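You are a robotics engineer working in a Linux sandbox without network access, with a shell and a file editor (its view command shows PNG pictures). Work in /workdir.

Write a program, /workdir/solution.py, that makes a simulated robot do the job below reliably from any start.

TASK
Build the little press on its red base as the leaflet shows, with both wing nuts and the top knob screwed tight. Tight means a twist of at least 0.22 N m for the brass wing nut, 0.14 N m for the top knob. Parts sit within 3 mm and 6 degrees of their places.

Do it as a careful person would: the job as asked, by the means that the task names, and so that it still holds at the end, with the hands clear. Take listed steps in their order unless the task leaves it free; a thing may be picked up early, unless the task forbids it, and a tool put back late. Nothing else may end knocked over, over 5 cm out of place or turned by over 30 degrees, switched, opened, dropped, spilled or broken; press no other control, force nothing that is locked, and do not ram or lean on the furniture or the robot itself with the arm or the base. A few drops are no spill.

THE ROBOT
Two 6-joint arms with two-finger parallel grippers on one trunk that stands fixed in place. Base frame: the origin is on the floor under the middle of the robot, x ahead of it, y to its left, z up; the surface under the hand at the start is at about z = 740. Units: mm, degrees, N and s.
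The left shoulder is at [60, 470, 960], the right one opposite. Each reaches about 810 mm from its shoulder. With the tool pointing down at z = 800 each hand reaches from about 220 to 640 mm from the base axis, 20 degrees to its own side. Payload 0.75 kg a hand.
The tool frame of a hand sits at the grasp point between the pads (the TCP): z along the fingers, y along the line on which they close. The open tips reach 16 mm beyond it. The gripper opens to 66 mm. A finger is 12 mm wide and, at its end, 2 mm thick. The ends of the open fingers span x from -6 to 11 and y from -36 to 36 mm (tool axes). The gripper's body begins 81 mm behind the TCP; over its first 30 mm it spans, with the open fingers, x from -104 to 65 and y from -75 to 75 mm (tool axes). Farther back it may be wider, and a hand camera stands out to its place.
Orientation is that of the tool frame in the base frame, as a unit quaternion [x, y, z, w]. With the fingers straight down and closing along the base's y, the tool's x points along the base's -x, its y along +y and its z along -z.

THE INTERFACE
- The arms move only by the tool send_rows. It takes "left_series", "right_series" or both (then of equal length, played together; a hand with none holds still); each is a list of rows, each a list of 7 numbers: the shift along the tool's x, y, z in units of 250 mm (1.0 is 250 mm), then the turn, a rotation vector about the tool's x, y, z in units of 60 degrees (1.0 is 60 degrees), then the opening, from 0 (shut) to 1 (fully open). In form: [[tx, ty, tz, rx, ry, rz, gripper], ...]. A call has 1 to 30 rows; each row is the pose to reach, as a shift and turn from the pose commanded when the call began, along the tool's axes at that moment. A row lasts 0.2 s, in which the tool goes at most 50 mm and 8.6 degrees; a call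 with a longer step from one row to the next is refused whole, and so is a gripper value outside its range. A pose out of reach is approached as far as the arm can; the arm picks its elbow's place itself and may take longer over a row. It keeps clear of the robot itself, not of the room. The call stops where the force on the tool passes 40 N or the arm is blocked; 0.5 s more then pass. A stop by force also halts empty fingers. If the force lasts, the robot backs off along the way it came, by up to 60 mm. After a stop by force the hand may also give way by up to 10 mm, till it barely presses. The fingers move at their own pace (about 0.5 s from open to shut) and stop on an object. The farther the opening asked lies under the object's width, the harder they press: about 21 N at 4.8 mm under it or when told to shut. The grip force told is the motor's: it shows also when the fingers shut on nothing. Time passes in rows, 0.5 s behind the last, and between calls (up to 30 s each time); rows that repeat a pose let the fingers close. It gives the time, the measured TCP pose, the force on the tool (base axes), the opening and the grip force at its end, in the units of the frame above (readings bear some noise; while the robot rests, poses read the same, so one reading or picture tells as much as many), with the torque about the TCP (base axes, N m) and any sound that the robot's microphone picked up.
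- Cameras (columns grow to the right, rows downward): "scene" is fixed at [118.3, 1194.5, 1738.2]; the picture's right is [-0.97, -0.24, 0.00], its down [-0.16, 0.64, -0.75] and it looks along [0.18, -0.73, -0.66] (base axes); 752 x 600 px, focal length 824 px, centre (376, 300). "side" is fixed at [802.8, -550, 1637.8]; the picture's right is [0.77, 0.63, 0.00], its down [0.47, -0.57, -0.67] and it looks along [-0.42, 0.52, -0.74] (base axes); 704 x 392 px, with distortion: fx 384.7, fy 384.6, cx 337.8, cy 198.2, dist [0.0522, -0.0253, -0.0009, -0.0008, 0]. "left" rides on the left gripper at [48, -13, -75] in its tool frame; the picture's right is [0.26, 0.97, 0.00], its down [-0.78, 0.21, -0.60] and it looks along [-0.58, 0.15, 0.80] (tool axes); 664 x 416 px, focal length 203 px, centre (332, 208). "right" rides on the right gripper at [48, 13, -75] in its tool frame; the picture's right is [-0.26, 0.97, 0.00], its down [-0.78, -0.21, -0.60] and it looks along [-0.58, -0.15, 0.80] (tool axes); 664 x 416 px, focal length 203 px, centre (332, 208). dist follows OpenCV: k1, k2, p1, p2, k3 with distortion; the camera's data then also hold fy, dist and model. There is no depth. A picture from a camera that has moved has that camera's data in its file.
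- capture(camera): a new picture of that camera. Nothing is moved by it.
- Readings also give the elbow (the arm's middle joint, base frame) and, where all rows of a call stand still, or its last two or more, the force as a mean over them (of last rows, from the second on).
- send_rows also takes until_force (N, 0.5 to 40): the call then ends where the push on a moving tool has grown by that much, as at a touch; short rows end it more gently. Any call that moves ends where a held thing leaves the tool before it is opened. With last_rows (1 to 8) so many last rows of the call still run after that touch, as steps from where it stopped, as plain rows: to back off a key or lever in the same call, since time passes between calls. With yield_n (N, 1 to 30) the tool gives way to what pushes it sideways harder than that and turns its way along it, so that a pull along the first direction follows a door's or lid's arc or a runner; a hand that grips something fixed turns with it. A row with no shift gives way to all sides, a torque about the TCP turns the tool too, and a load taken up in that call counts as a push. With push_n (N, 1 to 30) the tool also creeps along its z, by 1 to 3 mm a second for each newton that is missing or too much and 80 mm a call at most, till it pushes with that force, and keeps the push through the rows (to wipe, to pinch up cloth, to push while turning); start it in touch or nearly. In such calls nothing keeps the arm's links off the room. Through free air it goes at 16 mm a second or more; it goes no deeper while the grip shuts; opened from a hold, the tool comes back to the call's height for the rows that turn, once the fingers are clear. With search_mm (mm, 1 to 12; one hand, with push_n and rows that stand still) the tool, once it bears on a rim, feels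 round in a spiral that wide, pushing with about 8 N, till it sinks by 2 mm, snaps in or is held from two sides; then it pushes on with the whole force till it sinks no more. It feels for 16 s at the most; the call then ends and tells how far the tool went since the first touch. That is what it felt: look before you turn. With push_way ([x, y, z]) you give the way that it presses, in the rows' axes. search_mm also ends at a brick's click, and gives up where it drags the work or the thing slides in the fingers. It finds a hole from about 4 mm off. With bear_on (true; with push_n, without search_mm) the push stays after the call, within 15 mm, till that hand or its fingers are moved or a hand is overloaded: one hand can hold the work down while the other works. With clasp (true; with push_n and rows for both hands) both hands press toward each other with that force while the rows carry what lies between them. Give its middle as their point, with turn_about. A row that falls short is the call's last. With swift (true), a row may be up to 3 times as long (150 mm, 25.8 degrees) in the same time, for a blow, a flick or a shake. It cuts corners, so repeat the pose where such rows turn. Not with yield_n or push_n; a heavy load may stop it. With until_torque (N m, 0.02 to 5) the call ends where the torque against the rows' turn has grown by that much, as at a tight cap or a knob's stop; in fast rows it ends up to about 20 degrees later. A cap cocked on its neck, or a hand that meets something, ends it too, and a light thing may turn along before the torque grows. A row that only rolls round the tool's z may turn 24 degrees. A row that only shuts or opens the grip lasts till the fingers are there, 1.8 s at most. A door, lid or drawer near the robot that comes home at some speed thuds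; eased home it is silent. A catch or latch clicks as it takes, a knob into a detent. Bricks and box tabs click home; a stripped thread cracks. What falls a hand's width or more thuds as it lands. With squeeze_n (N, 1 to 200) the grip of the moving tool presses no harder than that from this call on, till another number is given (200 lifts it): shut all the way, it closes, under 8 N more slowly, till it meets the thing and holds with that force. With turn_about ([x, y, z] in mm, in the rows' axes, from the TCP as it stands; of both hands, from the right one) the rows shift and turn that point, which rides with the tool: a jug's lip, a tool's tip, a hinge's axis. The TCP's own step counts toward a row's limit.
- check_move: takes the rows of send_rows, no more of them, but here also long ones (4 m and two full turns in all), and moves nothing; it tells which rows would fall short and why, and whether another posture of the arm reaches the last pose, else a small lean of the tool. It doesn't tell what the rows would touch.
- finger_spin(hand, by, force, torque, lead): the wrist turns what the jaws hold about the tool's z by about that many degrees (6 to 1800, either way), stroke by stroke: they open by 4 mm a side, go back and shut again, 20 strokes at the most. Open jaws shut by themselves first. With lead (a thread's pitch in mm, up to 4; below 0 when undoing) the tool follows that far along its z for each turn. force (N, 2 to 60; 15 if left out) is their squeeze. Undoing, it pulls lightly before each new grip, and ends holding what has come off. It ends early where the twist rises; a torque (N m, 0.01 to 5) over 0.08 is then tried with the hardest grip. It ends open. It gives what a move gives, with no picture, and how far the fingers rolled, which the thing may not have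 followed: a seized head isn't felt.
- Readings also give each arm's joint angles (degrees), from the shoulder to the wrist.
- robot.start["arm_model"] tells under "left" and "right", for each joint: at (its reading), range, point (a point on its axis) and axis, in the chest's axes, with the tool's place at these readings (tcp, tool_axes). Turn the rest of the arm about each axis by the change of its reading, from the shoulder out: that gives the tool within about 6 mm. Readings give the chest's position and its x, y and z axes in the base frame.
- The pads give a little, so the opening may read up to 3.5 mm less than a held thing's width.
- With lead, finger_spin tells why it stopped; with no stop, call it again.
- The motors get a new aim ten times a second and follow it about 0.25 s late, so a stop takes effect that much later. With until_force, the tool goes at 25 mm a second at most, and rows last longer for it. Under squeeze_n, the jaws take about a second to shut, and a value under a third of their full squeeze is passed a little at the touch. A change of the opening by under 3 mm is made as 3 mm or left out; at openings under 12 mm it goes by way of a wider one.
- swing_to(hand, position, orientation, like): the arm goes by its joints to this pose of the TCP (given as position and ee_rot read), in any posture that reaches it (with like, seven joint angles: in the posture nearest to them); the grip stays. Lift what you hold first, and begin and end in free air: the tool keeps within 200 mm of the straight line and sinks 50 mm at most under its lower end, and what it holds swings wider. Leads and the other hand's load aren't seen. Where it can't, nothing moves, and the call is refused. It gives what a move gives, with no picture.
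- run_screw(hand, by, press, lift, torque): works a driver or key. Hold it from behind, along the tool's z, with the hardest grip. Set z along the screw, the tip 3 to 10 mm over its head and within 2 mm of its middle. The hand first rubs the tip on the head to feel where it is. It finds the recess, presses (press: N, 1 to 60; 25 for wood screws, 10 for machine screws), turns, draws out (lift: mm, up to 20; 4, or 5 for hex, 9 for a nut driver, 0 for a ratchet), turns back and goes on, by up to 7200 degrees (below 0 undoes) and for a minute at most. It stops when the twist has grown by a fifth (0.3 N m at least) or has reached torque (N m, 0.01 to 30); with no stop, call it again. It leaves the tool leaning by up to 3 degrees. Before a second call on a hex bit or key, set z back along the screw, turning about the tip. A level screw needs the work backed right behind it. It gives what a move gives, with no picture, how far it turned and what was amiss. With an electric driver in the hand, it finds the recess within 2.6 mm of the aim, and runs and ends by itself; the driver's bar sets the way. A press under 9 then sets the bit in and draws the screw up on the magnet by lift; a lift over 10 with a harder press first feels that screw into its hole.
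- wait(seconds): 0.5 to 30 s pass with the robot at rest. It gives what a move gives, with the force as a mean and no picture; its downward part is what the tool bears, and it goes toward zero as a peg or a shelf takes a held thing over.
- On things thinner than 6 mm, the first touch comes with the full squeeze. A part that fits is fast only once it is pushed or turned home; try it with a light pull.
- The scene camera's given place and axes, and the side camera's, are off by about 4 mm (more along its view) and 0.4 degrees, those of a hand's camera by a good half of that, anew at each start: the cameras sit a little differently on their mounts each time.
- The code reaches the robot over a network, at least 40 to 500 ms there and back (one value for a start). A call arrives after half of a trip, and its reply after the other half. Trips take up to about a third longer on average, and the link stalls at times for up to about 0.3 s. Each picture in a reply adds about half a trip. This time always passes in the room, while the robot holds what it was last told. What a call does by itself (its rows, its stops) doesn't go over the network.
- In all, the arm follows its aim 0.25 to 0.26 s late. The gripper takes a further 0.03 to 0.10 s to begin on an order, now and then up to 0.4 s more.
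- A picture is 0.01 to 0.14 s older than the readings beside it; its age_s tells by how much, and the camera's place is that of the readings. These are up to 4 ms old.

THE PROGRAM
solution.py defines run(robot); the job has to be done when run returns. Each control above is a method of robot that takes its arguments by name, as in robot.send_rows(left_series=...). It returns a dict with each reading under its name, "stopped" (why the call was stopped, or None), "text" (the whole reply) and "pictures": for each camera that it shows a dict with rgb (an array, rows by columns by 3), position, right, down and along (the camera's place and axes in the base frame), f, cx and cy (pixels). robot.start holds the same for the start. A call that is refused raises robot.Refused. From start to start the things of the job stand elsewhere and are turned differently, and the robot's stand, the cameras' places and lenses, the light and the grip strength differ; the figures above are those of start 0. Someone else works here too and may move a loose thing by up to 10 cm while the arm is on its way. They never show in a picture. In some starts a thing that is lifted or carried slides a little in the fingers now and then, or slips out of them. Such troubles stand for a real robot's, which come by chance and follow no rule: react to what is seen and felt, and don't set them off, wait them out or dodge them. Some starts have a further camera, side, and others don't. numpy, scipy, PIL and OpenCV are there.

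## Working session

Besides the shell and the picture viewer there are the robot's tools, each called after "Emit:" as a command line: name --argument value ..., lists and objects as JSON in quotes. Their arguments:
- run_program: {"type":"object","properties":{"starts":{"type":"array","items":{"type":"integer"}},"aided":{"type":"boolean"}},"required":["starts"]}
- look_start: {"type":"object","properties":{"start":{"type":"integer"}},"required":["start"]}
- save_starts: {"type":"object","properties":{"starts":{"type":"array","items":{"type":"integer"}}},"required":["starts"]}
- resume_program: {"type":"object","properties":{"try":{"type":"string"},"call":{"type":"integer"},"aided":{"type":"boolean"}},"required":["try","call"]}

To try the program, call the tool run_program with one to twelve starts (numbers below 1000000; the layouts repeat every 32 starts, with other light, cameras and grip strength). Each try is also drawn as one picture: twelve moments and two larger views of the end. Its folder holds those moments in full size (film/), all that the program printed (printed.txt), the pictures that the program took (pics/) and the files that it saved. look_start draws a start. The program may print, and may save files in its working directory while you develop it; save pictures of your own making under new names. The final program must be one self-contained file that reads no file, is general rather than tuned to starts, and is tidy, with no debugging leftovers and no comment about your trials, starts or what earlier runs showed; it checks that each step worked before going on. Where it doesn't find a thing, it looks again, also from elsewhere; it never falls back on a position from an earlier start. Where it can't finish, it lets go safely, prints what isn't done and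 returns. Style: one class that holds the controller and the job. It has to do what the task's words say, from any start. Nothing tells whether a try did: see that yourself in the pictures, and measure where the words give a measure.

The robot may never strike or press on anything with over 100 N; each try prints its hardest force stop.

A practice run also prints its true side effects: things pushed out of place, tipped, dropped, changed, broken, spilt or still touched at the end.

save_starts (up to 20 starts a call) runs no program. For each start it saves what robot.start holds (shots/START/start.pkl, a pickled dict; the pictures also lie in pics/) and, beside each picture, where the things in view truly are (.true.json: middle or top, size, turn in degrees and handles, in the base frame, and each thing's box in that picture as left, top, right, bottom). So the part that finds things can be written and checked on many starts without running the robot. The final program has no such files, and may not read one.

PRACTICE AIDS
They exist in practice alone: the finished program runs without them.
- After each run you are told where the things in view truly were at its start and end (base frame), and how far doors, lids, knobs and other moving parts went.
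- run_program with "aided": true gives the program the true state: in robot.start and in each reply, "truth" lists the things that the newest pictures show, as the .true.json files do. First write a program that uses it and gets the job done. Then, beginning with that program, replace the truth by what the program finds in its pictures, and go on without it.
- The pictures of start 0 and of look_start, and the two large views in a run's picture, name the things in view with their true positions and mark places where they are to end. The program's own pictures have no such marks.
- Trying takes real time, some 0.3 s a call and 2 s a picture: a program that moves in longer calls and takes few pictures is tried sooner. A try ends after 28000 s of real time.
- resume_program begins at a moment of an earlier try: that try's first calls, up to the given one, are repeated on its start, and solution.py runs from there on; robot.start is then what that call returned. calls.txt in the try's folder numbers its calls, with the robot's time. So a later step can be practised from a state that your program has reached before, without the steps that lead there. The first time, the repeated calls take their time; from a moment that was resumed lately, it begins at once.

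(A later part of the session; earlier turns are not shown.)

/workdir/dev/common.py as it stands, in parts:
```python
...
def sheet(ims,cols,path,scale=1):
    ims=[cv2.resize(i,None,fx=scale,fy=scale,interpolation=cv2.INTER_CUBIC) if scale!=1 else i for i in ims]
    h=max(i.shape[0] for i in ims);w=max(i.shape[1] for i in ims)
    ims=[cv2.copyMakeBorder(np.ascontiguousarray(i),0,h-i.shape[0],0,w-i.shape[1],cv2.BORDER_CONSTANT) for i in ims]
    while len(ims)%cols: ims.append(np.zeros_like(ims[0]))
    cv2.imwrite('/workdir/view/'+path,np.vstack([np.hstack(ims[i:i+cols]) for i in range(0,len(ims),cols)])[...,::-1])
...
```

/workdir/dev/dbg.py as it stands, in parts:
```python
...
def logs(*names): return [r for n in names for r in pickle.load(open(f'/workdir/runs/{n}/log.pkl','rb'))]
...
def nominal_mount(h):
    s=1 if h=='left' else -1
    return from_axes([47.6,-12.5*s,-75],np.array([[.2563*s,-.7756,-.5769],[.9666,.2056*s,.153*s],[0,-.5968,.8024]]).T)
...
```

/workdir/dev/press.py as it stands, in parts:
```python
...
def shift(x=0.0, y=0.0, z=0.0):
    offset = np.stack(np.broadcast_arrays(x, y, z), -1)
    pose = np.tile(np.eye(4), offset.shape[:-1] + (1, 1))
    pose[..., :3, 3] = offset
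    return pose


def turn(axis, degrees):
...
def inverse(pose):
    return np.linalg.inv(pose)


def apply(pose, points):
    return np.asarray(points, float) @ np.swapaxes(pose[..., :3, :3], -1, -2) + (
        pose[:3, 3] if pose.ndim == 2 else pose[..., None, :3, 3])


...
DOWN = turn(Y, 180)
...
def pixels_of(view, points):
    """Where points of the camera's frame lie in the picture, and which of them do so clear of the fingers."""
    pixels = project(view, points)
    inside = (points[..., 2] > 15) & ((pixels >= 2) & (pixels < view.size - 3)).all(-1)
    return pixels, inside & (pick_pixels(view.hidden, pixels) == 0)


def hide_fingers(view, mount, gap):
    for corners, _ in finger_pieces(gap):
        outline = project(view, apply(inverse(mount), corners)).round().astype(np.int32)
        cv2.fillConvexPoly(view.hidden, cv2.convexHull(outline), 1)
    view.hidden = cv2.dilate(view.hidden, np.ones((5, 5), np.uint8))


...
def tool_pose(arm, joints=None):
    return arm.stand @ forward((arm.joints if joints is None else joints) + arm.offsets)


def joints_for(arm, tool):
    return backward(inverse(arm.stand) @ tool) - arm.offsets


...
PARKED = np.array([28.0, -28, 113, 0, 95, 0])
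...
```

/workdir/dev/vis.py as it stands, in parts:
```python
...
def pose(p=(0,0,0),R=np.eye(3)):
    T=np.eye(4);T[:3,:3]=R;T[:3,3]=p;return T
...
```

View /workdir/view/a.png

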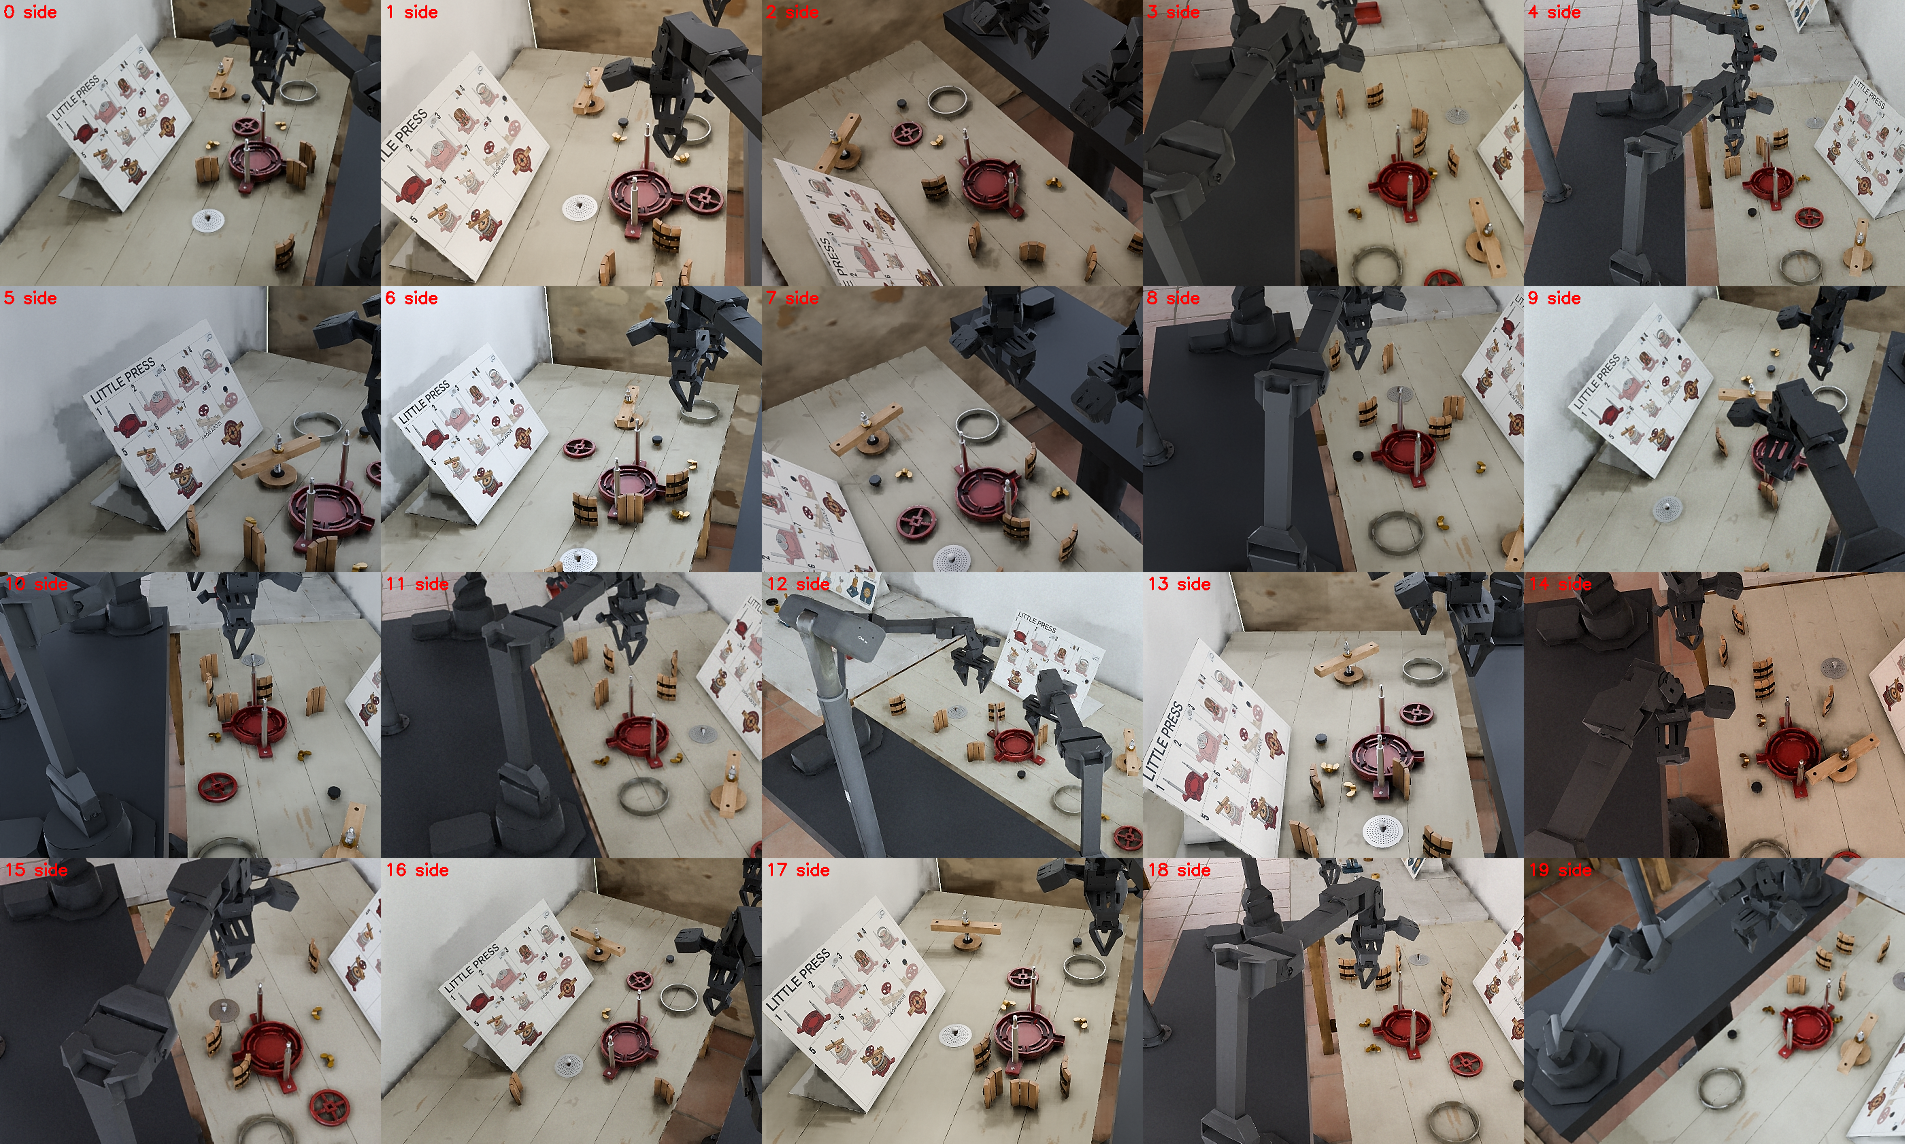

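```bash
cd /workdir/runs; for r in 018 019 020 021; do echo == $r; grep -E "settle|lower|PLAN|Setback|STOP" ${r}_start0/printed.txt | cut -c1-420; done | head -70
```

```text
== 018
69 0s PLAN nut right cost 18.6 final False lean 0 0 [368.9 -141.1 749.0 yaw 135.0 tilt 90.0] -> [459.7 -215.6 748.5 yaw -120.0 tilt 90.0]
85 144s   settle S(0.2 0.3 8.4) (0.7 1.1 4.9|4) S(1.1 2.1 9.9) S(-0.6 0.6 8.7) S(-2.2 -1.0 6.2) S(0.4 0.9 7.5) S(0.9 0.9 6.5) S(-0.1 -0.2 6.3) S(0.8 0.6 9.5) S(-0.4 0.5 7.6) S(0.8 -0.3 7.8) (-0.0 -1.4 1.8|3) [ 0.4 -0.1  0.2] elbow 92
94 154s   lower (-0.5 0.6 2.1|3) (-0.9 -0.3 0.5|5) (0.1 -0.2 0.4|9) [ 0.3  0.1 -0.1]
98 157s PLAN nut right cost 19.2 final False lean 2 10 [461.4 -213.0 746.1 yaw -120.4 tilt 91.5] -> [389.7 -165.6 748.5 yaw -120.0 tilt 90.0]
105 167s   settle S(1.3 -0.9 6.2) (2.4 -0.2 4.8|4) (0.9 -0.4 0.5|4) [-0.  -0.3  0.3] elbow 83
115 176s   lower (0.8 0.2 4.1|5) (-0.0 -0.5 0.8|4) (-0.9 -1.0 0.3|9) (0.7 0.3 0.4|15) [ 0.2 -0.1 -0.2]
119 179s PLAN nut right cost 8.3 final False lean 39 22 [387.9 -168.0 749.2 yaw -117.7 tilt 91.7] -> [448.6 -212.4 744.2 yaw 150.0 tilt 30.0]
126 197s   settle S(0.5 -1.1 6.9) (0.5 -0.1 2.1|6) (0.9 0.3 1.8|5) [-0.  -0.2  0. ] elbow 106
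135 207s   lower (-0.4 -1.1 2.5|4) (0.7 0.7 1.5|6) (1.5 1.5 1.2|10) [-0.4  0.7  0.1]
139 210s PLAN nut right cost 0.0 final True lean 0 0 [447.6 -212.0 740.2 yaw 131.1 tilt 0.2] -> [410.1 -32.8 892.0 yaw 135.0 tilt 0.0]
145 220s   settle S(1.6 1.0 8.9) (-0.3 -0.3 1.9|4) [ 0.2 -0.2  0.1] elbow 89
156 231s   settle (0.4 -1.6 2.3|-3) (0.5 -1.4 2.5|-0) (1.0 0.6 1.5|3) (-0.3 -0.3 -0.6|2) [-0.3 -0.  -0.1] elbow 42
163 237s   lower (-0.4 -0.5 4.4|1) (0.4 0.3 4.5|2) (-0.4 0.6 1.2|4) (-0.4 0.6 1.3|5) (-0.4 0.7 1.3|4) (-0.4 0.7 1.3|5) (-0.2 0.8 1.3|9) [-1.1  0.6  0. ]
172 245s   lower (-1.9 0.1 7.7|-8) (-1.6 -0.3 7.7|8) [-0.4  0.8  9.9]
   STOPPED 230 stopped in row 10 (right hand): the held thing left the tool; the commanded pose is now the measured one
273 373s PLAN wheel right cost 1.7 final True lean 19 19 [476.0 -106.0 740.0 yaw 157.0 tilt 0.0] -> [410.1 55.2 906.5 yaw 180.0 tilt 0.0]
280 382s   settle S(0.3 2.3 11.0) (1.1 0.2 5.6|4) (0.3 -0.2 1.2|4) [0.3 0.  0.1] elbow 86
290 394s   settle (0.3 -1.0 1.0|3) (0.2 -1.0 0.9|1) (0.5 0.4 1.6|3) [-0.5  0.   0. ] elbow 41
297 400s   lower (0.4 0.4 18.4|3) (-0.7 1.3 14.9|3) (-0.8 1.3 14.4|3) (-0.9 1.1 10.8|3) (-0.9 1.2 9.5|3) (-0.8 1.2 6.8|-2) (-1.1 1.2 6.2|4) [-0.3  0.5  0.1]
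299 405s   lower (-1.1 0.9 6.1|4) [0.1 0.9 0. ]
301 409s   lower (-0.2 1.3 3.8|9) [-0.   1.4  0.1]
307 414s   settle (1.6 -0.2 3.2|3) (0.4 0.4 2.3|1) [-0.3 -0.1  0.2] elbow 40
315 420s   lower (-0.8 -0.4 17.6|2) (-0.5 0.1 16.2|3) (-1.0 0.8 12.0|2) (-1.2 0.7 11.0|3) (-1.4 0.9 5.9|-0) (-1.2 0.9 5.8|0) (-0.9 1.0 5.2|5) (-0.2 1.2 4.4|7) [ 0.1  1.1 -0.4]
317 425s   lower (-0.3 0.9 4.5|7) [ 0.1  1.2 -0.2]
319 430s   lower (-0.2 0.6 3.4|6) [-0.   1.2 -0.2]
323 432s   settle  [ 0.6 -0.2  0.1] elbow 43
332 440s   lower (0.5 0.4 19.8|2) (-0.0 -0.2 16.1|-0) (0.1 0.1 14.6|1) (-0.0 -0.1 13.6|0) (0.1 0.4 12.3|2) (0.1 0.9 12.1|2) (-0.7 0.8 12.3|-6) (-1.9 0.1 13.3|-1) (0.1 0.9 12.2|4) [-0.2  0.9 -0.5]
339 448s   lower (-1.2 1.1 5.9|1) (-1.2 1.1 5.9|-2) (-0.4 1.0 3.4|3) (-0.4 1.0 3.5|-2) (-0.5 0.9 2.5|5) (-0.5 0.8 2.3|5) [-0.   1.4  0.1]
343 451s PLAN knob right cost 1.7 final True lean 20 20 [515.0 -244.0 740.0 yaw 50.0 tilt 0.0] -> [410.1 55.2 926.0 yaw 90.0 tilt 0.0]
351 460s   settle S(-0.4 1.4 8.7) (1.1 0.8 3.9|5) (1.1 -0.6 1.2|4) (0.6 -0.3 -0.3|4) [0.2 0.  0.2] elbow 99
363 474s   settle (0.7 -0.5 -3.0|4) (0.7 -0.5 -3.0|3) (0.7 -0.6 -2.9|4) (0.2 -0.9 -0.9|-8) (0.7 -0.1 -0.5|4) [-0.7  0.1 -0.2] elbow 36
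369 478s   lower (0.6 -0.1 5.0|4) (-0.7 -0.7 1.9|4) (-0.6 -0.7 1.8|6) (-0.6 -0.6 1.9|3) (-0.5 -0.4 1.9|4) (-0.3 -0.3 1.7|10) [-1.2  0.3  0.1]
   STOPPED 377 stopped in row 15 (right hand): the torque grew by the amount asked; the commanded pose is now the measured one
== 019
69 0s PLAN nut right cost 14.8 final False lean 0 0 [368.9 -141.1 749.0 yaw 135.0 tilt 90.0] -> [459.7 -215.6 748.5 yaw -120.0 tilt 90.0]
76 135s   settle S(-1.2 0.6 8.5) (0.8 0.7 4.3|4) (1.0 0.7 1.4|3) [-0.1  0.5  0.2] elbow 92
87 147s   lower (3.4 2.3 6.6|4) (2.2 2.0 5.5|3) (0.8 1.1 2.3|3) (0.5 0.9 1.8|5) (0.4 0.7 1.6|9) [ 0.2 -0.1 -0.2]
91 150s PLAN nut right cost 10.4 final False lean 35 22 [461.5 -210.9 746.7 yaw -117.3 tilt 87.8] -> [448.6 -212.4 744.2 yaw 150.0 tilt 30.0]
111 176s   settle S(-1.2 -2.7 6.5) (-0.7 -1.8 6.1|13) S(0.1 0.1 6.6) (0.2 0.9 5.8|12) S(-0.4 0.6 6.6) (-0.1 1.1 6.2|11) S(1.3 3.7 8.8) (0.9 3.0 6.1|10) S(-0.0 -1.6 6.9) (0.4 -0.9 5.9|14) S(0.0 -1.3 6.4) (1.0 -0.1 6.4|10) S(0.3 0.4 6.8) (0.6 1.2 5.9|11) S(-0.5 -0.0 6.5) (0.2 0.5 6.2|12) [0.2 0.1 0.2] elbow 94
    self.settle(arm, part.pose @ plan.grasp, 1.0, 2.0)
  File "/workdir/dev/devrun.py", line 67, in settle
    try: super().settle(arm,goal,within,below,point)
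  File "/workdir/dev/press.py", line 979, in settle
    raise Setback('the hand does not come to rest in its place')
press.Setback: the hand does not come to rest in its place
== 020
69 0s PLAN nut right cost 14.8 final False lean 0 0 [368.9 -141.1 749.0 yaw 135.0 tilt 90.0] -> [459.7 -215.6 748.5 yaw -120.0 tilt 90.0]
77 133s   settle S(0.5 0.6 9.3) (0.2 0.2 3.8|4) (0.3 0.9 2.1|5) (-1.1 -0.6 -1.5|3) [ 0.2 -0.1 -0.1] elbow 92
88 144s   lower (1.6 2.0 6.5|5) (0.5 -0.4 3.1|3) (-0.7 -1.2 0.2|4) (0.3 -0.7 -0.4|7) (0.5 -0.6 -0.5|12) [ 0.3  0.1 -0.3]
92 147s PLAN nut right cost 7.5 final False lean 37 22 [459.7 -215.6 748.5 yaw -120.0 tilt 90.0] -> [448.6 -212.4 744.2 yaw 150.0 tilt 30.0]
    raise Setback('not where it was')
press.Setback: not where it was
== 021
69 0s PLAN nut right cost 15.8 final False lean 0 0 [368.9 -141.1 749.0 yaw 135.0 tilt 90.0] -> [459.7 -215.6 748.5 yaw -120.0 tilt 90.0]
78 134s   settle S(-0.2 0.9 8.6) (-1.9 -1.3 2.5|4) (-1.8 -1.1 0.2|5) (1.3 0.4 0.1|4) (0.4 0.9 0.0|3) [-0.1  0.5  0.1] elbow 92
87 144s   lower (-0.5 1.0 4.3|2) (0.3 -0.1 3.1|3) (0.3 -0.2 2.9|9) [ 0.1  0.2 -0.2]
91 147s PLAN nut right cost 8.1 final False lean 36 22 [457.8 -217.2 748.9 yaw -121.9 tilt 88.7] -> [448.6 -212.4 744.2 yaw 150.0 tilt 30.0]
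98 158s   settle S(-0.3 -1.8 5.8) (0.4 0.6 2.1|6) (0.7 1.0 1.9|5) [-0.3  0.1 -0.2] elbow 102
   STOPPED 108 stopped in row 1 (right hand): the held thing left the tool; the commanded pose is now the measured one
    self.lower(arm, goal, arm.grip[:3, 3])
  File "/workdir/dev/devrun.py", line 72, in lower
    s.trace=(goal,point,[]); r=super().lower(arm,goal,point,slack)
  File "/workdir/dev/press.py", line 995, in lower
    raise Setback('stopped on the way: ' + arm.reply['stopped'])
press.Setback: stopped on the way: stopped in row 1 (right hand): the held thing left the tool; the commanded pose is now the measured one
```

```bash
cd /workdir/runs; sed -n '/^156 /,/^273 /p' 018_start0/printed.txt | grep -v "base q" | cut -c1-230 | sed 's/  */ /g' | head -90; sed -n '/^369 /,$p' 018_start0/printed.txt | grep -v "base q" | cut -c1-230 | sed 's/  */ /g'| head -40
```

```text
156 231s settle (0.4 -1.6 2.3|-3) (0.5 -1.4 2.5|-0) (1.0 0.6 1.5|3) (-0.3 -0.3 -0.6|2) [-0.3 -0. -0.1] elbow 42
163 237s lower (-0.4 -0.5 4.4|1) (0.4 0.3 4.5|2) (-0.4 0.6 1.2|4) (-0.4 0.6 1.3|5) (-0.4 0.7 1.3|4) (-0.4 0.7 1.3|5) (-0.2 0.8 1.3|9) [-1.1 0.6 0. ]
163 237s down tip [ -2.7 -90.8 163.7] yaw -135.0 lag [-0. -0.9 -0.1 -0.4 -0.3 0.2] F [13.4, 17.3, 8.6] T [-0.25, 0.34, 0.03] gap 41.1
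164 237s fit nut q0.56 w120 [409.3 -32.7 893.7 yaw 135.1 tilt 1.4] moved [ 0. 0.5 0.4 -0.1 -0. 0. ] true [410 -38 905] y135 t0 z[893 916]
165 239s rolled tip [ -4. -86.8 163.3] yaw 165.4 lag [-0.2 -0.7 -0.6 -0.1 0.3 0.4] F [0.8, 2.3, 1.2] T [-0.14, 0.27, 0.0] gap 41.1
166 239s pull tip [ -4. -86.7 163.3] yaw 165.4 lag [-0.2 -0.7 -1.3 -0.1 1. 0.4] F [-5.5, -5.0, -5.4] T [0.36, -0.21, 0.07] gap 41.1
167 240s pull tip [ -4.1 -86.9 163.5] yaw 165.3 lag [-0.2 -0.9 -1.6 -0. 1.3 0.2] F [-13.0, -15.7, -13.9] T [0.28, -0.21, 0.02] gap 41.1
168 241s pull tip [ -5. -87. 166.] yaw 165.4 lag [-0.3 -0.9 -2. -0.1 1.4 0.2] F [-12.3, -14.3, -15.0] T [0.18, -0.35, 0.05] gap 41.1
169 242s pull tip [ -5.6 -86.6 169.8] yaw 165.4 lag [-0.2 -1.1 -1.5 -0.3 1. 0.2] F [-15.4, -16.7, -14.9] T [0.19, -0.38, -0.02] gap 41.1
170 242s fit nut q0.52 w123 [408.3 -31.7 897.5 yaw 75.4 tilt 1.4] moved [-0. 0.2 -2.2 -0.5 0.1 0. ] true [410 -38 905] y76 t0 z[893 916]
172 245s lower (-1.9 0.1 7.7|-8) (-1.6 -0.3 7.7|8) [-0.4 0.8 9.9]
172 245s down tip [ -4.7 -91.2 170. ] yaw -144.9 lag [-0.3 -0.9 -0.9 -0.5 -0.2 -0.6] F [11.9, 16.6, 8.2] T [-0.14, 0.47, -0.1] gap 41.1
173 247s rolled tip [ 1.6 -83.1 170.4] yaw 70.9 lag [-0.4 -0.9 -0.9 -0.3 0.7 0.7] F [-3.9, -4.4, -7.2] T [-0.05, 0.19, 0.04] gap 41.1
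174 247s fit nut q0.61 w125 [411.5 -32.4 896.2 yaw -19.1 tilt 1.7] moved [-0.1 -0.9 -1.9 -1.7 0.2 0.1] true [410 -38 904] y-19 t0 z[893 916]
176 249s gap 66 -> 65.9 force 0.0
178 253s fit nut q0.18 w127 [411.3 -32.8 895.6 yaw -15.9 tilt 1.7] moved [-0.1 -0.5 -0.6 0.1 -0.1 3.2] true [410 -38 904] y-19 t0 z[893 916]
178 253s back tip [ 4.5 -89.9 171.7] yaw -19.5 lag [ 0.2 -0.7 -1.4 -0.4 0.4 -0.2] F [9.4, 13.7, 3.2] T [-0.25, 0.32, 0.0] gap 65.9
178 253s way [ -2. 1. -10.5]
180 255s gap 25 -> 25.5 force 0.1
180 255s fork tip [ 2.7 -89. 161.9] yaw -19.5 lag [ 0.1 -1.1 -0.5 0.1 -0.3 -0.3] F [-9.4, -11.5, -4.3] T [0.22, -0.3, 0.03] gap 25.5
181 259s stroke 0 -0.01 tip [ 1.1 -84.6 160.2] yaw 64.9 lag [ 0.2 -0.9 -1.2 -0. 0.4 0. ] F [7.2, 8.5, 1.5] T [-0.38, 0.13, 0.0] gap 25.9
182 259s fit nut q0.27 w114 [411.7 -32.4 895.3 yaw 19.2 tilt 1.7] moved [ 0.1 -0.1 -0.8 0. -0.1 4.3] true [410 -38 904] y109 t0 z[892 915]
183 260s gap 66 -> 65.9 force 0.1
185 264s fit nut q0.16 w127 [411.8 -32.6 894.3 yaw 15.0 tilt 1.7] moved [ 0.1 -0.2 -1.9 0. -0. 0.1] true [410 -38 904] y109 t0 z[892 915]
185 264s back tip [ 2.8 -88.4 160.9] yaw 14.3 lag [ 0.3 -0.7 -1.4 -0.2 0.2 -0.4] F [1.0, -0.1, -0.4] T [0.03, 0.1, 0.0] gap 65.9
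185 264s way [-0.3 1. 0.3]
187 266s gap 25 -> 41.1 force 21.1
187 266s fork tip [ 4.4 -86.7 160.8] yaw 14.6 lag [ 0.3 -1.1 -0.8 0.1 0.1 -0.1] F [-6.6, -10.3, -0.1] T [0.26, -0.29, 0.07] gap 41.1
188 270s stroke 1 -0.06 tip [ 1.9 -84. 160.6] yaw 65.3 lag [ 0.2 -1. -0.9 0.2 0.2 0.4] F [4.3, 3.7, -0.1] T [-0.38, 0.02, 0.05] gap 41.1
189 270s fit nut q0.28 w135 [411.5 -32.2 894.3 yaw 9.2 tilt 1.7] moved [-0.1 0.2 -1.9 -0.1 0.2 -6.1] true [410 -38 903] y160 t0 z[891 914]
190 272s gap 66 -> 65.9 force 0.0
192 275s fit nut q0.11 w132 [411.8 -32.5 894.6 yaw 15.6 tilt 1.7] moved [ 0.2 -0.1 -1.5 0. -0. 0.3] true [410 -38 903] y160 t0 z[891 914]
192 275s back tip [ 2.2 -86.8 160.9] yaw 15.0 lag [ 0.2 -0.9 -1.2 -0.2 0.1 -0.2] F [1.1, 2.3, -0.6] T [-0.14, 0.18, 0.0] gap 65.9
192 275s way [ 0.3 -0.5 0.4]
194 277s gap 25 -> 25.5 force 0.1
194 277s fork tip [ 2.5 -85.6 160.2] yaw 15.2 lag [ 0.1 -0.9 -1.1 -0. 0.4 -0.2] F [12.9, 15.3, 2.2] T [-0.21, 0.32, -0.02] gap 25.5
195 281s stroke 2 -0.04 tip [ 1.3 -84.4 161.1] yaw 65.3 lag [ 0.2 -0.9 -1. 0. 0.1 0.4] F [0.4, 0.3, 0.1] T [-0.15, -0.03, 0.04] gap 24.1
196 281s fit nut q0.28 w108 [411.9 -32.4 893.9 yaw 18.5 tilt 1.7] moved [ 0.3 -0.1 -2.3 0. -0.1 3.2] true [410 -38 902] y-72 t0 z[890 913]
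197 283s gap 66 -> 65.9 force 0.0
199 286s fit nut q0.16 w124 [412.0 -32.9 893.5 yaw 17.5 tilt 1.7] moved [ 0.3 -0.6 -2.7 0. -0.1 2.2] true [410 -38 902] y-72 t0 z[890 913]
199 286s back tip [ 3.7 -87.7 161.6] yaw 15.0 lag [ 0.3 -0.7 -1.3 -0.2 0.3 -0.1] F [-5.1, -7.2, -4.0] T [0.09, -0.15, 0.01] gap 65.9
199 286s way [-1.2 0.4 -0.4]
201 288s gap 25 -> 41.1 force 20.9
201 288s fork tip [ 3.8 -86.7 161.7] yaw 15.1 lag [ 0.2 -1. -0.6 0.4 0. -0.1] F [-4.6, -7.5, 0.2] T [0.24, -0.27, 0.05] gap 41.1
202 292s stroke 3 -0.06 tip [ 1.5 -84.3 161.4] yaw 65.4 lag [ 0.2 -0.8 -1.1 0.2 0.4 0.7] F [-12.2, -15.6, -3.2] T [0.18, -0.35, 0.06] gap 41.1
203 292s fit nut q0.23 w135 [411.9 -32.2 893.8 yaw 14.2 tilt 1.7] moved [ 0.4 0.1 -2.3 -0. 0. -1.3] true [410 -38 901] y-21 t0 z[889 912]
204 294s gap 66 -> 65.9 force 0.1
206 298s fit nut q0.07 w128 [411.8 -32.4 894.5 yaw 14.4 tilt 1.7] moved [ 0.2 -0. -1.7 -0. 0. -1. ] true [410 -38 901] y-22 t0 z[889 912]
206 298s back tip [ 3.2 -86.8 162.9] yaw 15.4 lag [ 0.4 -0.6 -1.2 -0.3 0.4 0.1] F [9.5, 12.1, 2.4] T [-0.33, 0.13, -0.01] gap 65.9
206 298s way [-0.7 -0.5 -1.7]
208 300s gap 25 -> 25.2 force 0.1
208 300s fork tip [ 1.4 -87.4 159.8] yaw 15.4 lag [ 0.3 -0.7 -1.3 -0.1 0.3 -0. ] F [-10.5, -12.6, -4.4] T [0.24, -0.31, 0.05] gap 25.2
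209 303s stroke 4 -0.05 tip [ -0.1 -84.3 160.9] yaw 65.4 lag [ 0.2 -0.8 -0.9 0. 0.1 0.6] F [-4.5, -6.7, 0.3] T [0.04, -0.02, 0.05] gap 25.5
210 303s fit nut q0.13 w114 [411.4 -32.0 894.6 yaw 12.4 tilt 1.7] moved [-0.1 0.5 -1.6 -0. 0.1 -3. ] true [410 -38 900] y116 t0 z[888 911]
211 305s gap 66 -> 65.5 force 0.0
213 308s fit nut q0.09 w132 [411.9 -32.5 893.4 yaw 14.1 tilt 1.7] moved [ 0.3 -0.2 -2.8 -0. 0. -1.3] true [410 -38 900] y116 t0 z[888 911]
213 308s back tip [ 1.9 -86.8 162.3] yaw 15.0 lag [ 0.3 -0.6 -0.9 -0.3 0.1 -0.3] F [4.9, 6.8, 2.7] T [-0.2, 0.23, -0.02] gap 65.5
213 308s way [ 0.6 -0.6 -1.1]
215 311s gap 25 -> 40.7 force 21.0
215 311s fork tip [ 3.1 -87.2 162. ] yaw 15.3 lag [ 0.3 -0.7 -0.6 -0.1 -0.1 -0. ] F [-4.2, -5.8, 0.9] T [0.18, -0.1, 0.03] gap 40.7
216 317s stroke 5 -0.04 tip [ 1.3 -85.8 160.4] yaw 65.3 lag [ 0.3 -0.6 -1.2 0.2 0.3 0.5] F [5.6, 4.3, 2.2] T [0.29, -0.17, 0.04] gap 39.6
217 317s fit nut q0.18 w131 [411.4 -32.1 894.7 yaw 14.0 tilt 1.7] moved [-0.1 0.4 -1.5 -0. 0. -1.3] true [410 -38 899] y174 t0 z[887 910]
218 318s gap 66 -> 65.5 force 0.0
220 322s fit nut q0.17 w98 [411.4 -31.9 897.1 yaw 5.4 tilt 1.7] moved [-0. 0.5 0.9 -0.1 0.3 -9.8] true [410 -38 899] y174 t0 z[887 910]
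220 322s back tip [ 3.1 -87.4 162.3] yaw 14.8 lag [ 0.4 -0.6 -0.9 -0.2 0.1 -0.3] F [4.8, 6.4, 3.3] T [-0.23, 0.29, -0.05] gap 65.5
220 322s way [-0.6 0. -1.1]
222 324s gap 25 -> 25.5 force 0.1
222 324s fork tip [ 1.3 -85.7 159.9] yaw 15.1 lag [ 0.1 -0.8 -0.7 -0.1 0.1 -0.3] F [-9.8, -10.0, -2.8] T [0.21, -0.31, -0.02] gap 25.5
223 327s stroke 6 -0.05 tip [ -0.2 -85.5 160.2] yaw 65.2 lag [ 0.2 -0.7 -0.8 0. -0.1 0.4] F [2.5, 2.1, 1.2] T [-0.24, 0.24, 0.05] gap 25.5
224 327s fit nut q0.11 w113 [411.3 -32.2 895.0 yaw 14.2 tilt 1.7] moved [-0.2 0.2 -1.2 -0. 0. -0.9] true [410 -38 898] y-62 t0 z[887 910]
225 329s gap 66 -> 65.9 force 0.1
227 332s fit nut q0.06 w131 [411.4 -32.1 897.2 yaw 12.7 tilt 1.7] moved [-0.1 0.2 1. -0. 0.1 -2.5] true [410 -38 898] y-62 t0 z[887 910]
227 332s back tip [ 0.6 -88.3 159. ] yaw 14.9 lag [ 0.3 -0.5 -1.4 -0.3 0.2 0. ] F [-8.9, -10.3, -3.5] T [0.16, -0.14, 0.0] gap 65.9
227 332s way [1.9 1. 2.2]
229 334s gap 25 -> 40.0 force 20.9
229 334s fork tip [ 3.7 -87. 159.5] yaw 14.9 lag [ 0.2 -0.8 -0.7 0. -0.3 -0.1] F [-12.9, -15.6, 0.2] T [0.12, -0.36, -0.01] gap 40.0
 STOPPED 230 stopped in row 10 (right hand): the held thing left the tool; the commanded pose is now the measured one
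230 338s stroke 7 -0.00 tip [ -2.3 -86.5 159.7] yaw 174.2 lag [0. 0. 0. 0. 0. 0.] F [-1.5, -2.4, -1.4] T [0.07, -0.16, 0.0] gap 25.2
231 338s fit nut q0.06 w109 [411.6 -32.3 896.6 yaw -53.3 tilt 1.7] moved [ 0. 0.1 0.4 0.1 -0. 2.5] true [410 -38 897] y130 t0 z[886 909]
231 338s CHECKPOINT snug
232 340s tight -0.07 roll 58.3 tip [ -2.6 -86.3 159.7] yaw 171.5 lag [-0. 0. -0. 0. -0.1 0.2] F [-1.7, -0.3, -0.9] T [0.12, -0.19, 0.07] gap 25.2
233 340s tight -0.04 roll 61.1 tip [ -2.5 -86.1 159.7] yaw 168.6 lag [-0. 0. -0.1 -0. 0. 0.4] F [-1.4, -1.2, -1.3] T [0.13, -0.2, 0.04] gap 25.2
234 341s tight -0.02 roll 64.2 tip [ -2.5 -86.1 159.8] yaw 165.5 lag [-0. 0. 0. 0. -0.1 0.2] F [-8.9, -10.9, -3.7] T [0.21, -0.28, 0.02] gap 25.2
235 342s tight -0.06 roll 67.3 tip [ -1.8 -85.5 159.8] yaw 162.5 lag [-0. 0.1 -0.1 0.1 0.2 0.2] F [-1.2, -0.9, 0.1] T [0.04, -0.16, 0.06] gap 25.2
236 343s tight -0.03 roll 70.0 tip [ -1.9 -85.2 159.9] yaw 159.7 lag [-0. 0.1 -0.1 -0. 0.2 0.5] F [-1.0, -1.1, -1.1] T [0.15, -0.23, 0.03] gap 25.2
237 343s tight -0.02 roll 73.2 tip [ -2. -85.1 159.9] yaw 156.6 lag [-0. -0.1 0.3 -0. -0.2 0.3] F [-8.2, -11.2, -3.3] T [0.27, -0.28, 0.02] gap 25.2
238 344s tight -0.00 roll 76.4 tip [ -2. -85.1 160. ] yaw 153.3 lag [ 0. -0. 0.1 -0. -0.1 0.1] F [-8.5, -11.6, -4.0] T [0.26, -0.29, 0.0] gap 25.2
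239 345s tight -0.07 roll 79.1 tip [ -1.9 -85. 160.1] yaw 150.6 lag [-0. -0.1 0.2 -0. -0.2 0.4] F [-8.0, -10.2, -3.5] T [0.23, -0.3, 0.07] gap 25.2
240 346s tight -0.05 roll 82.2 tip [ -1.9 -84.9 160.2] yaw 147.5 lag [-0. 0. 0. -0. -0.1 0.3] F [-8.5, -11.4, -3.8] T [0.26, -0.28, 0.05] gap 25.2
241 347s tight -0.05 roll 85.2 tip [ -1.5 -84.9 161.6] yaw 144.6 lag [ 0. -0. 0.4 -0. -0.5 0.3] F [-9.0, -12.0, -2.2] T [0.12, -0.16, 0.05] gap 25.2
369 478s lower (0.6 -0.1 5.0|4) (-0.7 -0.7 1.9|4) (-0.6 -0.7 1.8|6) (-0.6 -0.6 1.9|3) (-0.5 -0.4 1.9|4) (-0.3 -0.3 1.7|10) [-1.2 0.3 0.1]
369 478s down tip [ -1.4 -0.8 198.7] yaw -120.2 lag [ 0. -1.4 -0.1 0.1 -1. 0.2] F [9.9, 15.1, 9.5] T [-0.51, 0.22, -0.03] gap 26.6
370 478s fit knob q0.54 w74 [408.1 54.8 928.0 yaw 90.0 tilt 1.3] moved [-0.4 0.2 0. 0. 0.1 -0. ] true [410 50 939] y88 t0 z[928 950]
371 482s stroke 0 -0.09 tip [ 1.6 5.8 198.4] yaw 70.9 lag [-0. -1.3 -1. 0.2 -0. 1.1] F [-10.1, -15.3, -5.0] T [0.19, -0.27, 0.04] gap 26.3
372 482s true [410 50 939] y-83 t0 z[928 950]
373 484s gap 45 -> 45.5 force 0.1
375 489s gap 0 -> 26.6 force 21.4
 STOPPED 377 stopped in row 15 (right hand): the torque grew by the amount asked; the commanded pose is now the measured one
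377 497s stroke 1 0.09 tip [ 1.3 6.9 192. ] yaw 77.0 lag [0. 0. 0. 0. 0. 0.] F [-8.4, -11.9, -0.3] T [0.17, 0.03, -0.05] gap 26.6
378 497s true [410 50 938] y-37 t0 z[927 949]
379 498s tight -0.08 roll 159.5 tip [ 1.6 7. 191.9] yaw 75.8 lag [-0.1 0.1 -0.2 0.3 0.2 1.7] F [5.9, 9.3, 4.2] T [-0.35, 0.16, 0.07] gap 26.6
380 498s tight -0.18 roll 162.3 tip [ 1.9 6.8 191.8] yaw 72.9 lag [-0.1 0.2 -0.5 0.4 0.5 1.9] F [5.9, 9.9, 3.8] T [-0.42, -0.16, 0.06] gap 26.6
381 499s tight -0.12 roll 165.6 tip [ 2. 6.7 192.2] yaw 69.3 lag [-0.1 0. -0. 0.3 0.1 1.6] F [-12.6, -19.2, -2.7] T [0.33, -0.36, 0.08] gap 26.6
382 500s tight -0.11 roll 168.4 tip [ 2.3 6.7 192.3] yaw 66.3 lag [-0.1 0.2 -0.3 0.4 0.4 1.8] F [3.4, 4.4, 0.9] T [-0.4, 0.05, 0.06] gap 26.6
383 500s true [410 50 938] y-47 t0 z[927 949]
385 502s gap 50 -> 50.3 force 0.0
```

```bash
cd /workdir/dev; cat > t31.py <<'E'
from dbg import *
def arm(side,s): 
    sh=shift(60,470*s,960); return SimpleNamespace(side=side,sign=s,shoulder=sh,stand=sh,offsets=np.zeros(6),mount=nominal_mount(side))
arms=[arm('left',1),arm('right',-1)]
print(tool_pose(arms[0],PARKED).round(1))
def fake(a,tool):
    v=SimpleNamespace(focal=203,centre=np.array([332,208.]),size=np.array([664,416]),pose=tool@a.mount,hidden=np.zeros((416,664),np.uint8)); hide_fingers(v,a.mount,66); return v
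x,y=np.mgrid[780:229:-5,620:-721:-5]; P=np.stack([x,y,0*x+750],-1).astype(float)
def cover(v):
    c=apply(inverse(v.pose),P); px,seen=pixels_of(v,c); d=P-v.pose[:3,3]; r=np.linalg.norm(d,axis=-1)
    return seen*(c[...,2]/203<2.1)*(-d[...,2]/r>.6)
ims=[]
for S in ([(300,130,300,0,-15),(330,420,300,0,-15),(480,300,280,-90,-10)],[(330,100,300,-20,-20),(360,380,300,20,-20),(500,250,280,180,20)],[(330,130,310,-30,-15),(380,470,310,-30,-15),(480,230,290,100,10),],[(330,130,310,-30,-15),(380,470,310,30,-15),(500,300,290,150,20)]):
    n=0
    for a in arms:
        for X_,Y_,h,yaw,lean in S:
            T=shift(X_,a.sign*Y_,740+h)@turn(Z,a.sign*yaw)@turn(Y,-lean)@DOWN
            if a.sign>0: print(joints_for(a,T).round())
            n=n+cover(fake(a,T))
    im=cv2.applyColorMap((np.clip(n,0,4)*63).astype(np.uint8),cv2.COLORMAP_VIRIDIS)[...,::-1]; ims.append(im)
ims.append(cv2.applyColorMap((sum(cover(fake(a,tool_pose(a,PARKED*(a.sign,1,1,1,1,1)))) for a in arms)*63).astype(np.uint8),cv2.COLORMAP_VIRIDIS)[...,::-1])
v=fake(arms[0],np.eye(4)); ims.append(cv2.resize(np.dstack([v.hidden*255]*3),(177,111)))
sheet([cv2.copyMakeBorder(np.ascontiguousarray(i),2,2,2,2,cv2.BORDER_CONSTANT,value=(255,255,255)) for i in ims],2,'a.png',2)
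E
python t31.py
```

```text
[[  -0.9   -0.5   -0.   246.3]
 [  -0.5    0.9   -0.   569.1]
 [   0.     0.    -1.  1079.2]
 [   0.     0.     0.     1. ]]
[-49.  18.  71. -12. 101. -51.]
[ -9.  -6. 102.  -2.  99.  -9.]
[-26.  22.  68.   9.  95.  64.]
[-50.  35.  44. -11. 118. -33.]
[-10.   2.  93. -10. 102. -31.]
[-23.  nan  nan  nan  nan  nan]
[-49.  26.  56.  -5. 112. -21.]
[ -4.   1.  92.   7. 101.  26.]
[ -33.   32.   49.    8.  105. -131.]
[-49.  26.  56.  -5. 112. -21.]
[  4.   1.  92.  -7. 101. -26.]
[ -22.   44.   30.    3.  126. -171.]
```

View /workdir/view/a.png

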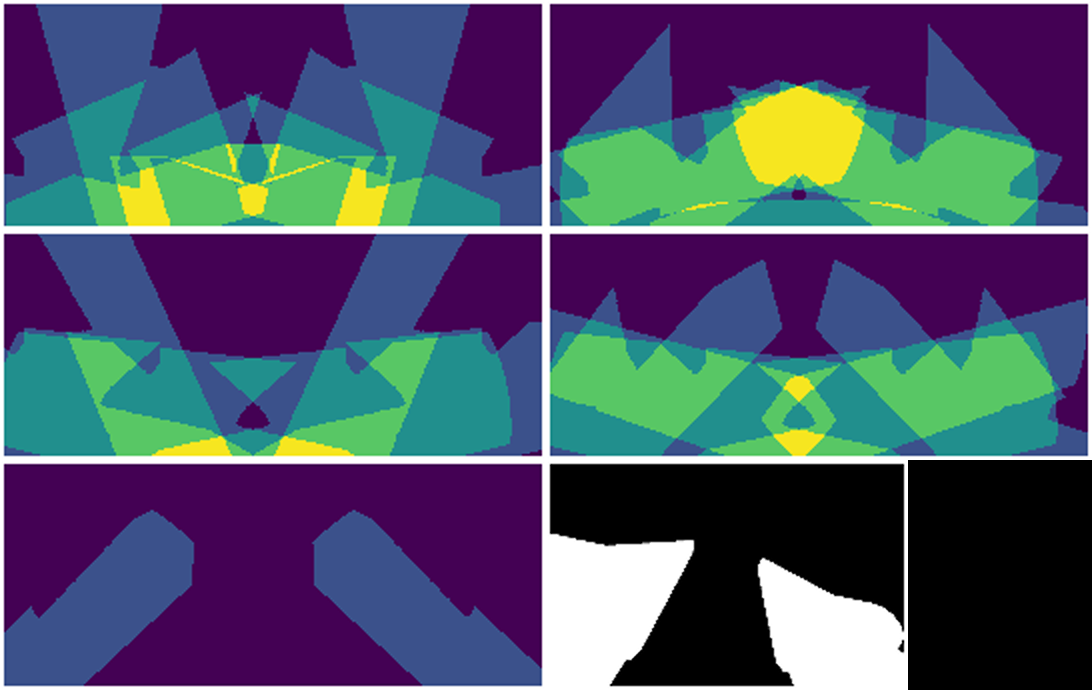

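```bash
cd /workdir/dev; cat > t31.py <<'E'
from dbg import *
import itertools
def arm(side,s): 
    sh=shift(60,470*s,960); return SimpleNamespace(side=side,sign=s,shoulder=sh,stand=sh,offsets=np.zeros(6),mount=nominal_mount(side))
arms=[arm('left',1),arm('right',-1)]
H={}
def fake(a,tool,gap):
    v=SimpleNamespace(focal=203,centre=np.array([332,208.]),size=np.array([664,416]),pose=tool@a.mount,hidden=np.zeros((416,664),np.uint8))
    if (a.side,gap) not in H: hide_fingers(v,a.mount,gap); H[a.side,gap]=v.hidden
    v.hidden=H[a.side,gap]; return v
x,y=np.mgrid[780:229:-10,700:-701:-10]; P=np.stack([x,y,0*x+750],-1).astype(float)
def cover(v):
    c=apply(inverse(v.pose),P); px,seen=pixels_of(v,c); d=P-v.pose[:3,3]; r=np.linalg.norm(d,axis=-1)
    return seen*np.clip(2.6-c[...,2]/203,0,1)*np.clip((-d[...,2]/r-.4)/.3,0,1)
ims=[]
W=np.clip((830-np.hypot(x-60,np.abs(y)-470))/120,0,1)
for gap in (66,0):
    C=[];J=[]
    for j in itertools.product(range(-60,31,15),range(-30,31,15),range(50,121,15),[0],range(40,111,15),range(-150,151,30)):
        j=np.array(j,float); T=tool_pose(arms[0],j)
        if not(960<T[2,3]<1100 and 230<T[0,3]<500 and T[1,3]>60): continue
        c=cover(fake(arms[0],T,gap)); C.append((c+c[:,::-1]).astype(np.float32)); J.append(j)
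    C=np.array(C); S=[]
    for it in range(12):
        if len(S)==3: S.pop(0)
        n=sum(C[k] for k in S); S.append(int(((1-np.exp(-(n+C)/1.2))*W).sum((1,2)).argmax()))
    n=sum(C[k] for k in S); print(gap,((1-np.exp(-n/1.2))*W).sum()/W.sum(),[(J[k],tool_pose(arms[0],J[k])[:3,3].round()) for k in S])
    ims.append(cv2.applyColorMap((np.clip(n,0,4)*63).astype(np.uint8),cv2.COLORMAP_VIRIDIS)[...,::-1])
    ims.append(cv2.resize(np.dstack([H['left',gap]*255]*3),(90,56)))
sheet([cv2.copyMakeBorder(np.ascontiguousarray(i),2,2,2,2,cv2.BORDER_CONSTANT,value=(255,255,255)) for i in ims],2,'a.png',3)
E
python t31.py
```

```text
66 0.7491173205617628 [(array([ -15.,    0.,  110.,    0.,   40., -150.]), array([487., 356., 984.])), (array([-15.,  30.,  65.,   0., 100.,  30.]), array([494., 354., 970.])), (array([-30.,  15.,  80.,   0., 100.,   0.]), array([ 391.,  279., 1015.]))]
0 0.7098870974831658 [(array([-30.,  15.,  80.,   0., 100.,   0.]), array([ 391.,  279., 1015.])), (array([ -15.,    0.,  110.,    0.,   40., -150.]), array([487., 356., 984.])), (array([-30.,  15.,  65.,   0.,  85., 150.]), array([ 478.,  229., 1093.]))]
```

View /workdir/view/a.png

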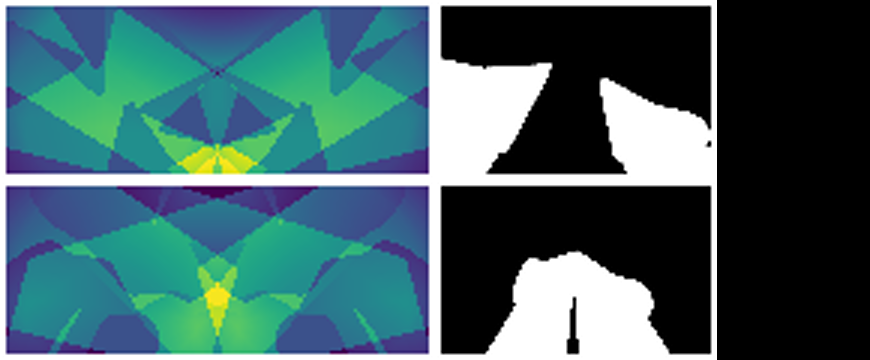

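```bash
cd /workdir/dev; sed -i 's/for gap in (66,0)/for gap in (66,)/; s/len(S)==3/len(S)==4/; s/for it in range(12)/for it in range(24)/; s/1.2))\*W).sum((1,2))/1.0))*W).sum((1,2))/; s/960<T\[2,3\]<1100 and 230<T\[0,3\]<500/980<T[2,3]<1100 and 230<T[0,3]<510/' t31.py; python t31.py; python - <<'E'
from dbg import *
im=cv2.imread('/workdir/view/a.png'); print(im.shape)
E
cat > t32.py <<'E'
from dbg import *
L=logs('006_start0'); print(len(L),L[0].keys() if isinstance(L[0],dict) else type(L[0]))
E
python t32.py
```

```text
66 0.8327407999771106 [(array([ -15.,    0.,  110.,    0.,   40., -150.]), array([487., 356., 984.])), (array([-30.,  15.,  80.,   0., 100.,   0.]), array([ 391.,  279., 1015.])), (array([  15.,    0.,   95.,    0.,   55., -150.]), array([ 503.,  589., 1061.])), (array([ -45.,   15.,   80.,    0.,   40., -150.]), array([ 467.,   63., 1067.]))]
(180, 870, 3)
29 dict_keys(['stopped', 'text', 'time_s', 'left_position', 'left_ee_rot', 'left_contact_force', 'left_ft_torque', 'left_finger_gap', 'left_grasp_force', 'left_joint angles', 'left_elbow', 'right_position', 'right_ee_rot', 'right_contact_force', 'right_ft_torque', 'right_finger_gap', 'right_grasp_force', 'right_joint angles', 'right_elbow', "right joints allow a turn about the tool's z of", 'chest position', 'chest axes', 'truth', 'pictures', 'taken', 'tag', 'cam', 'cmd'])
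```

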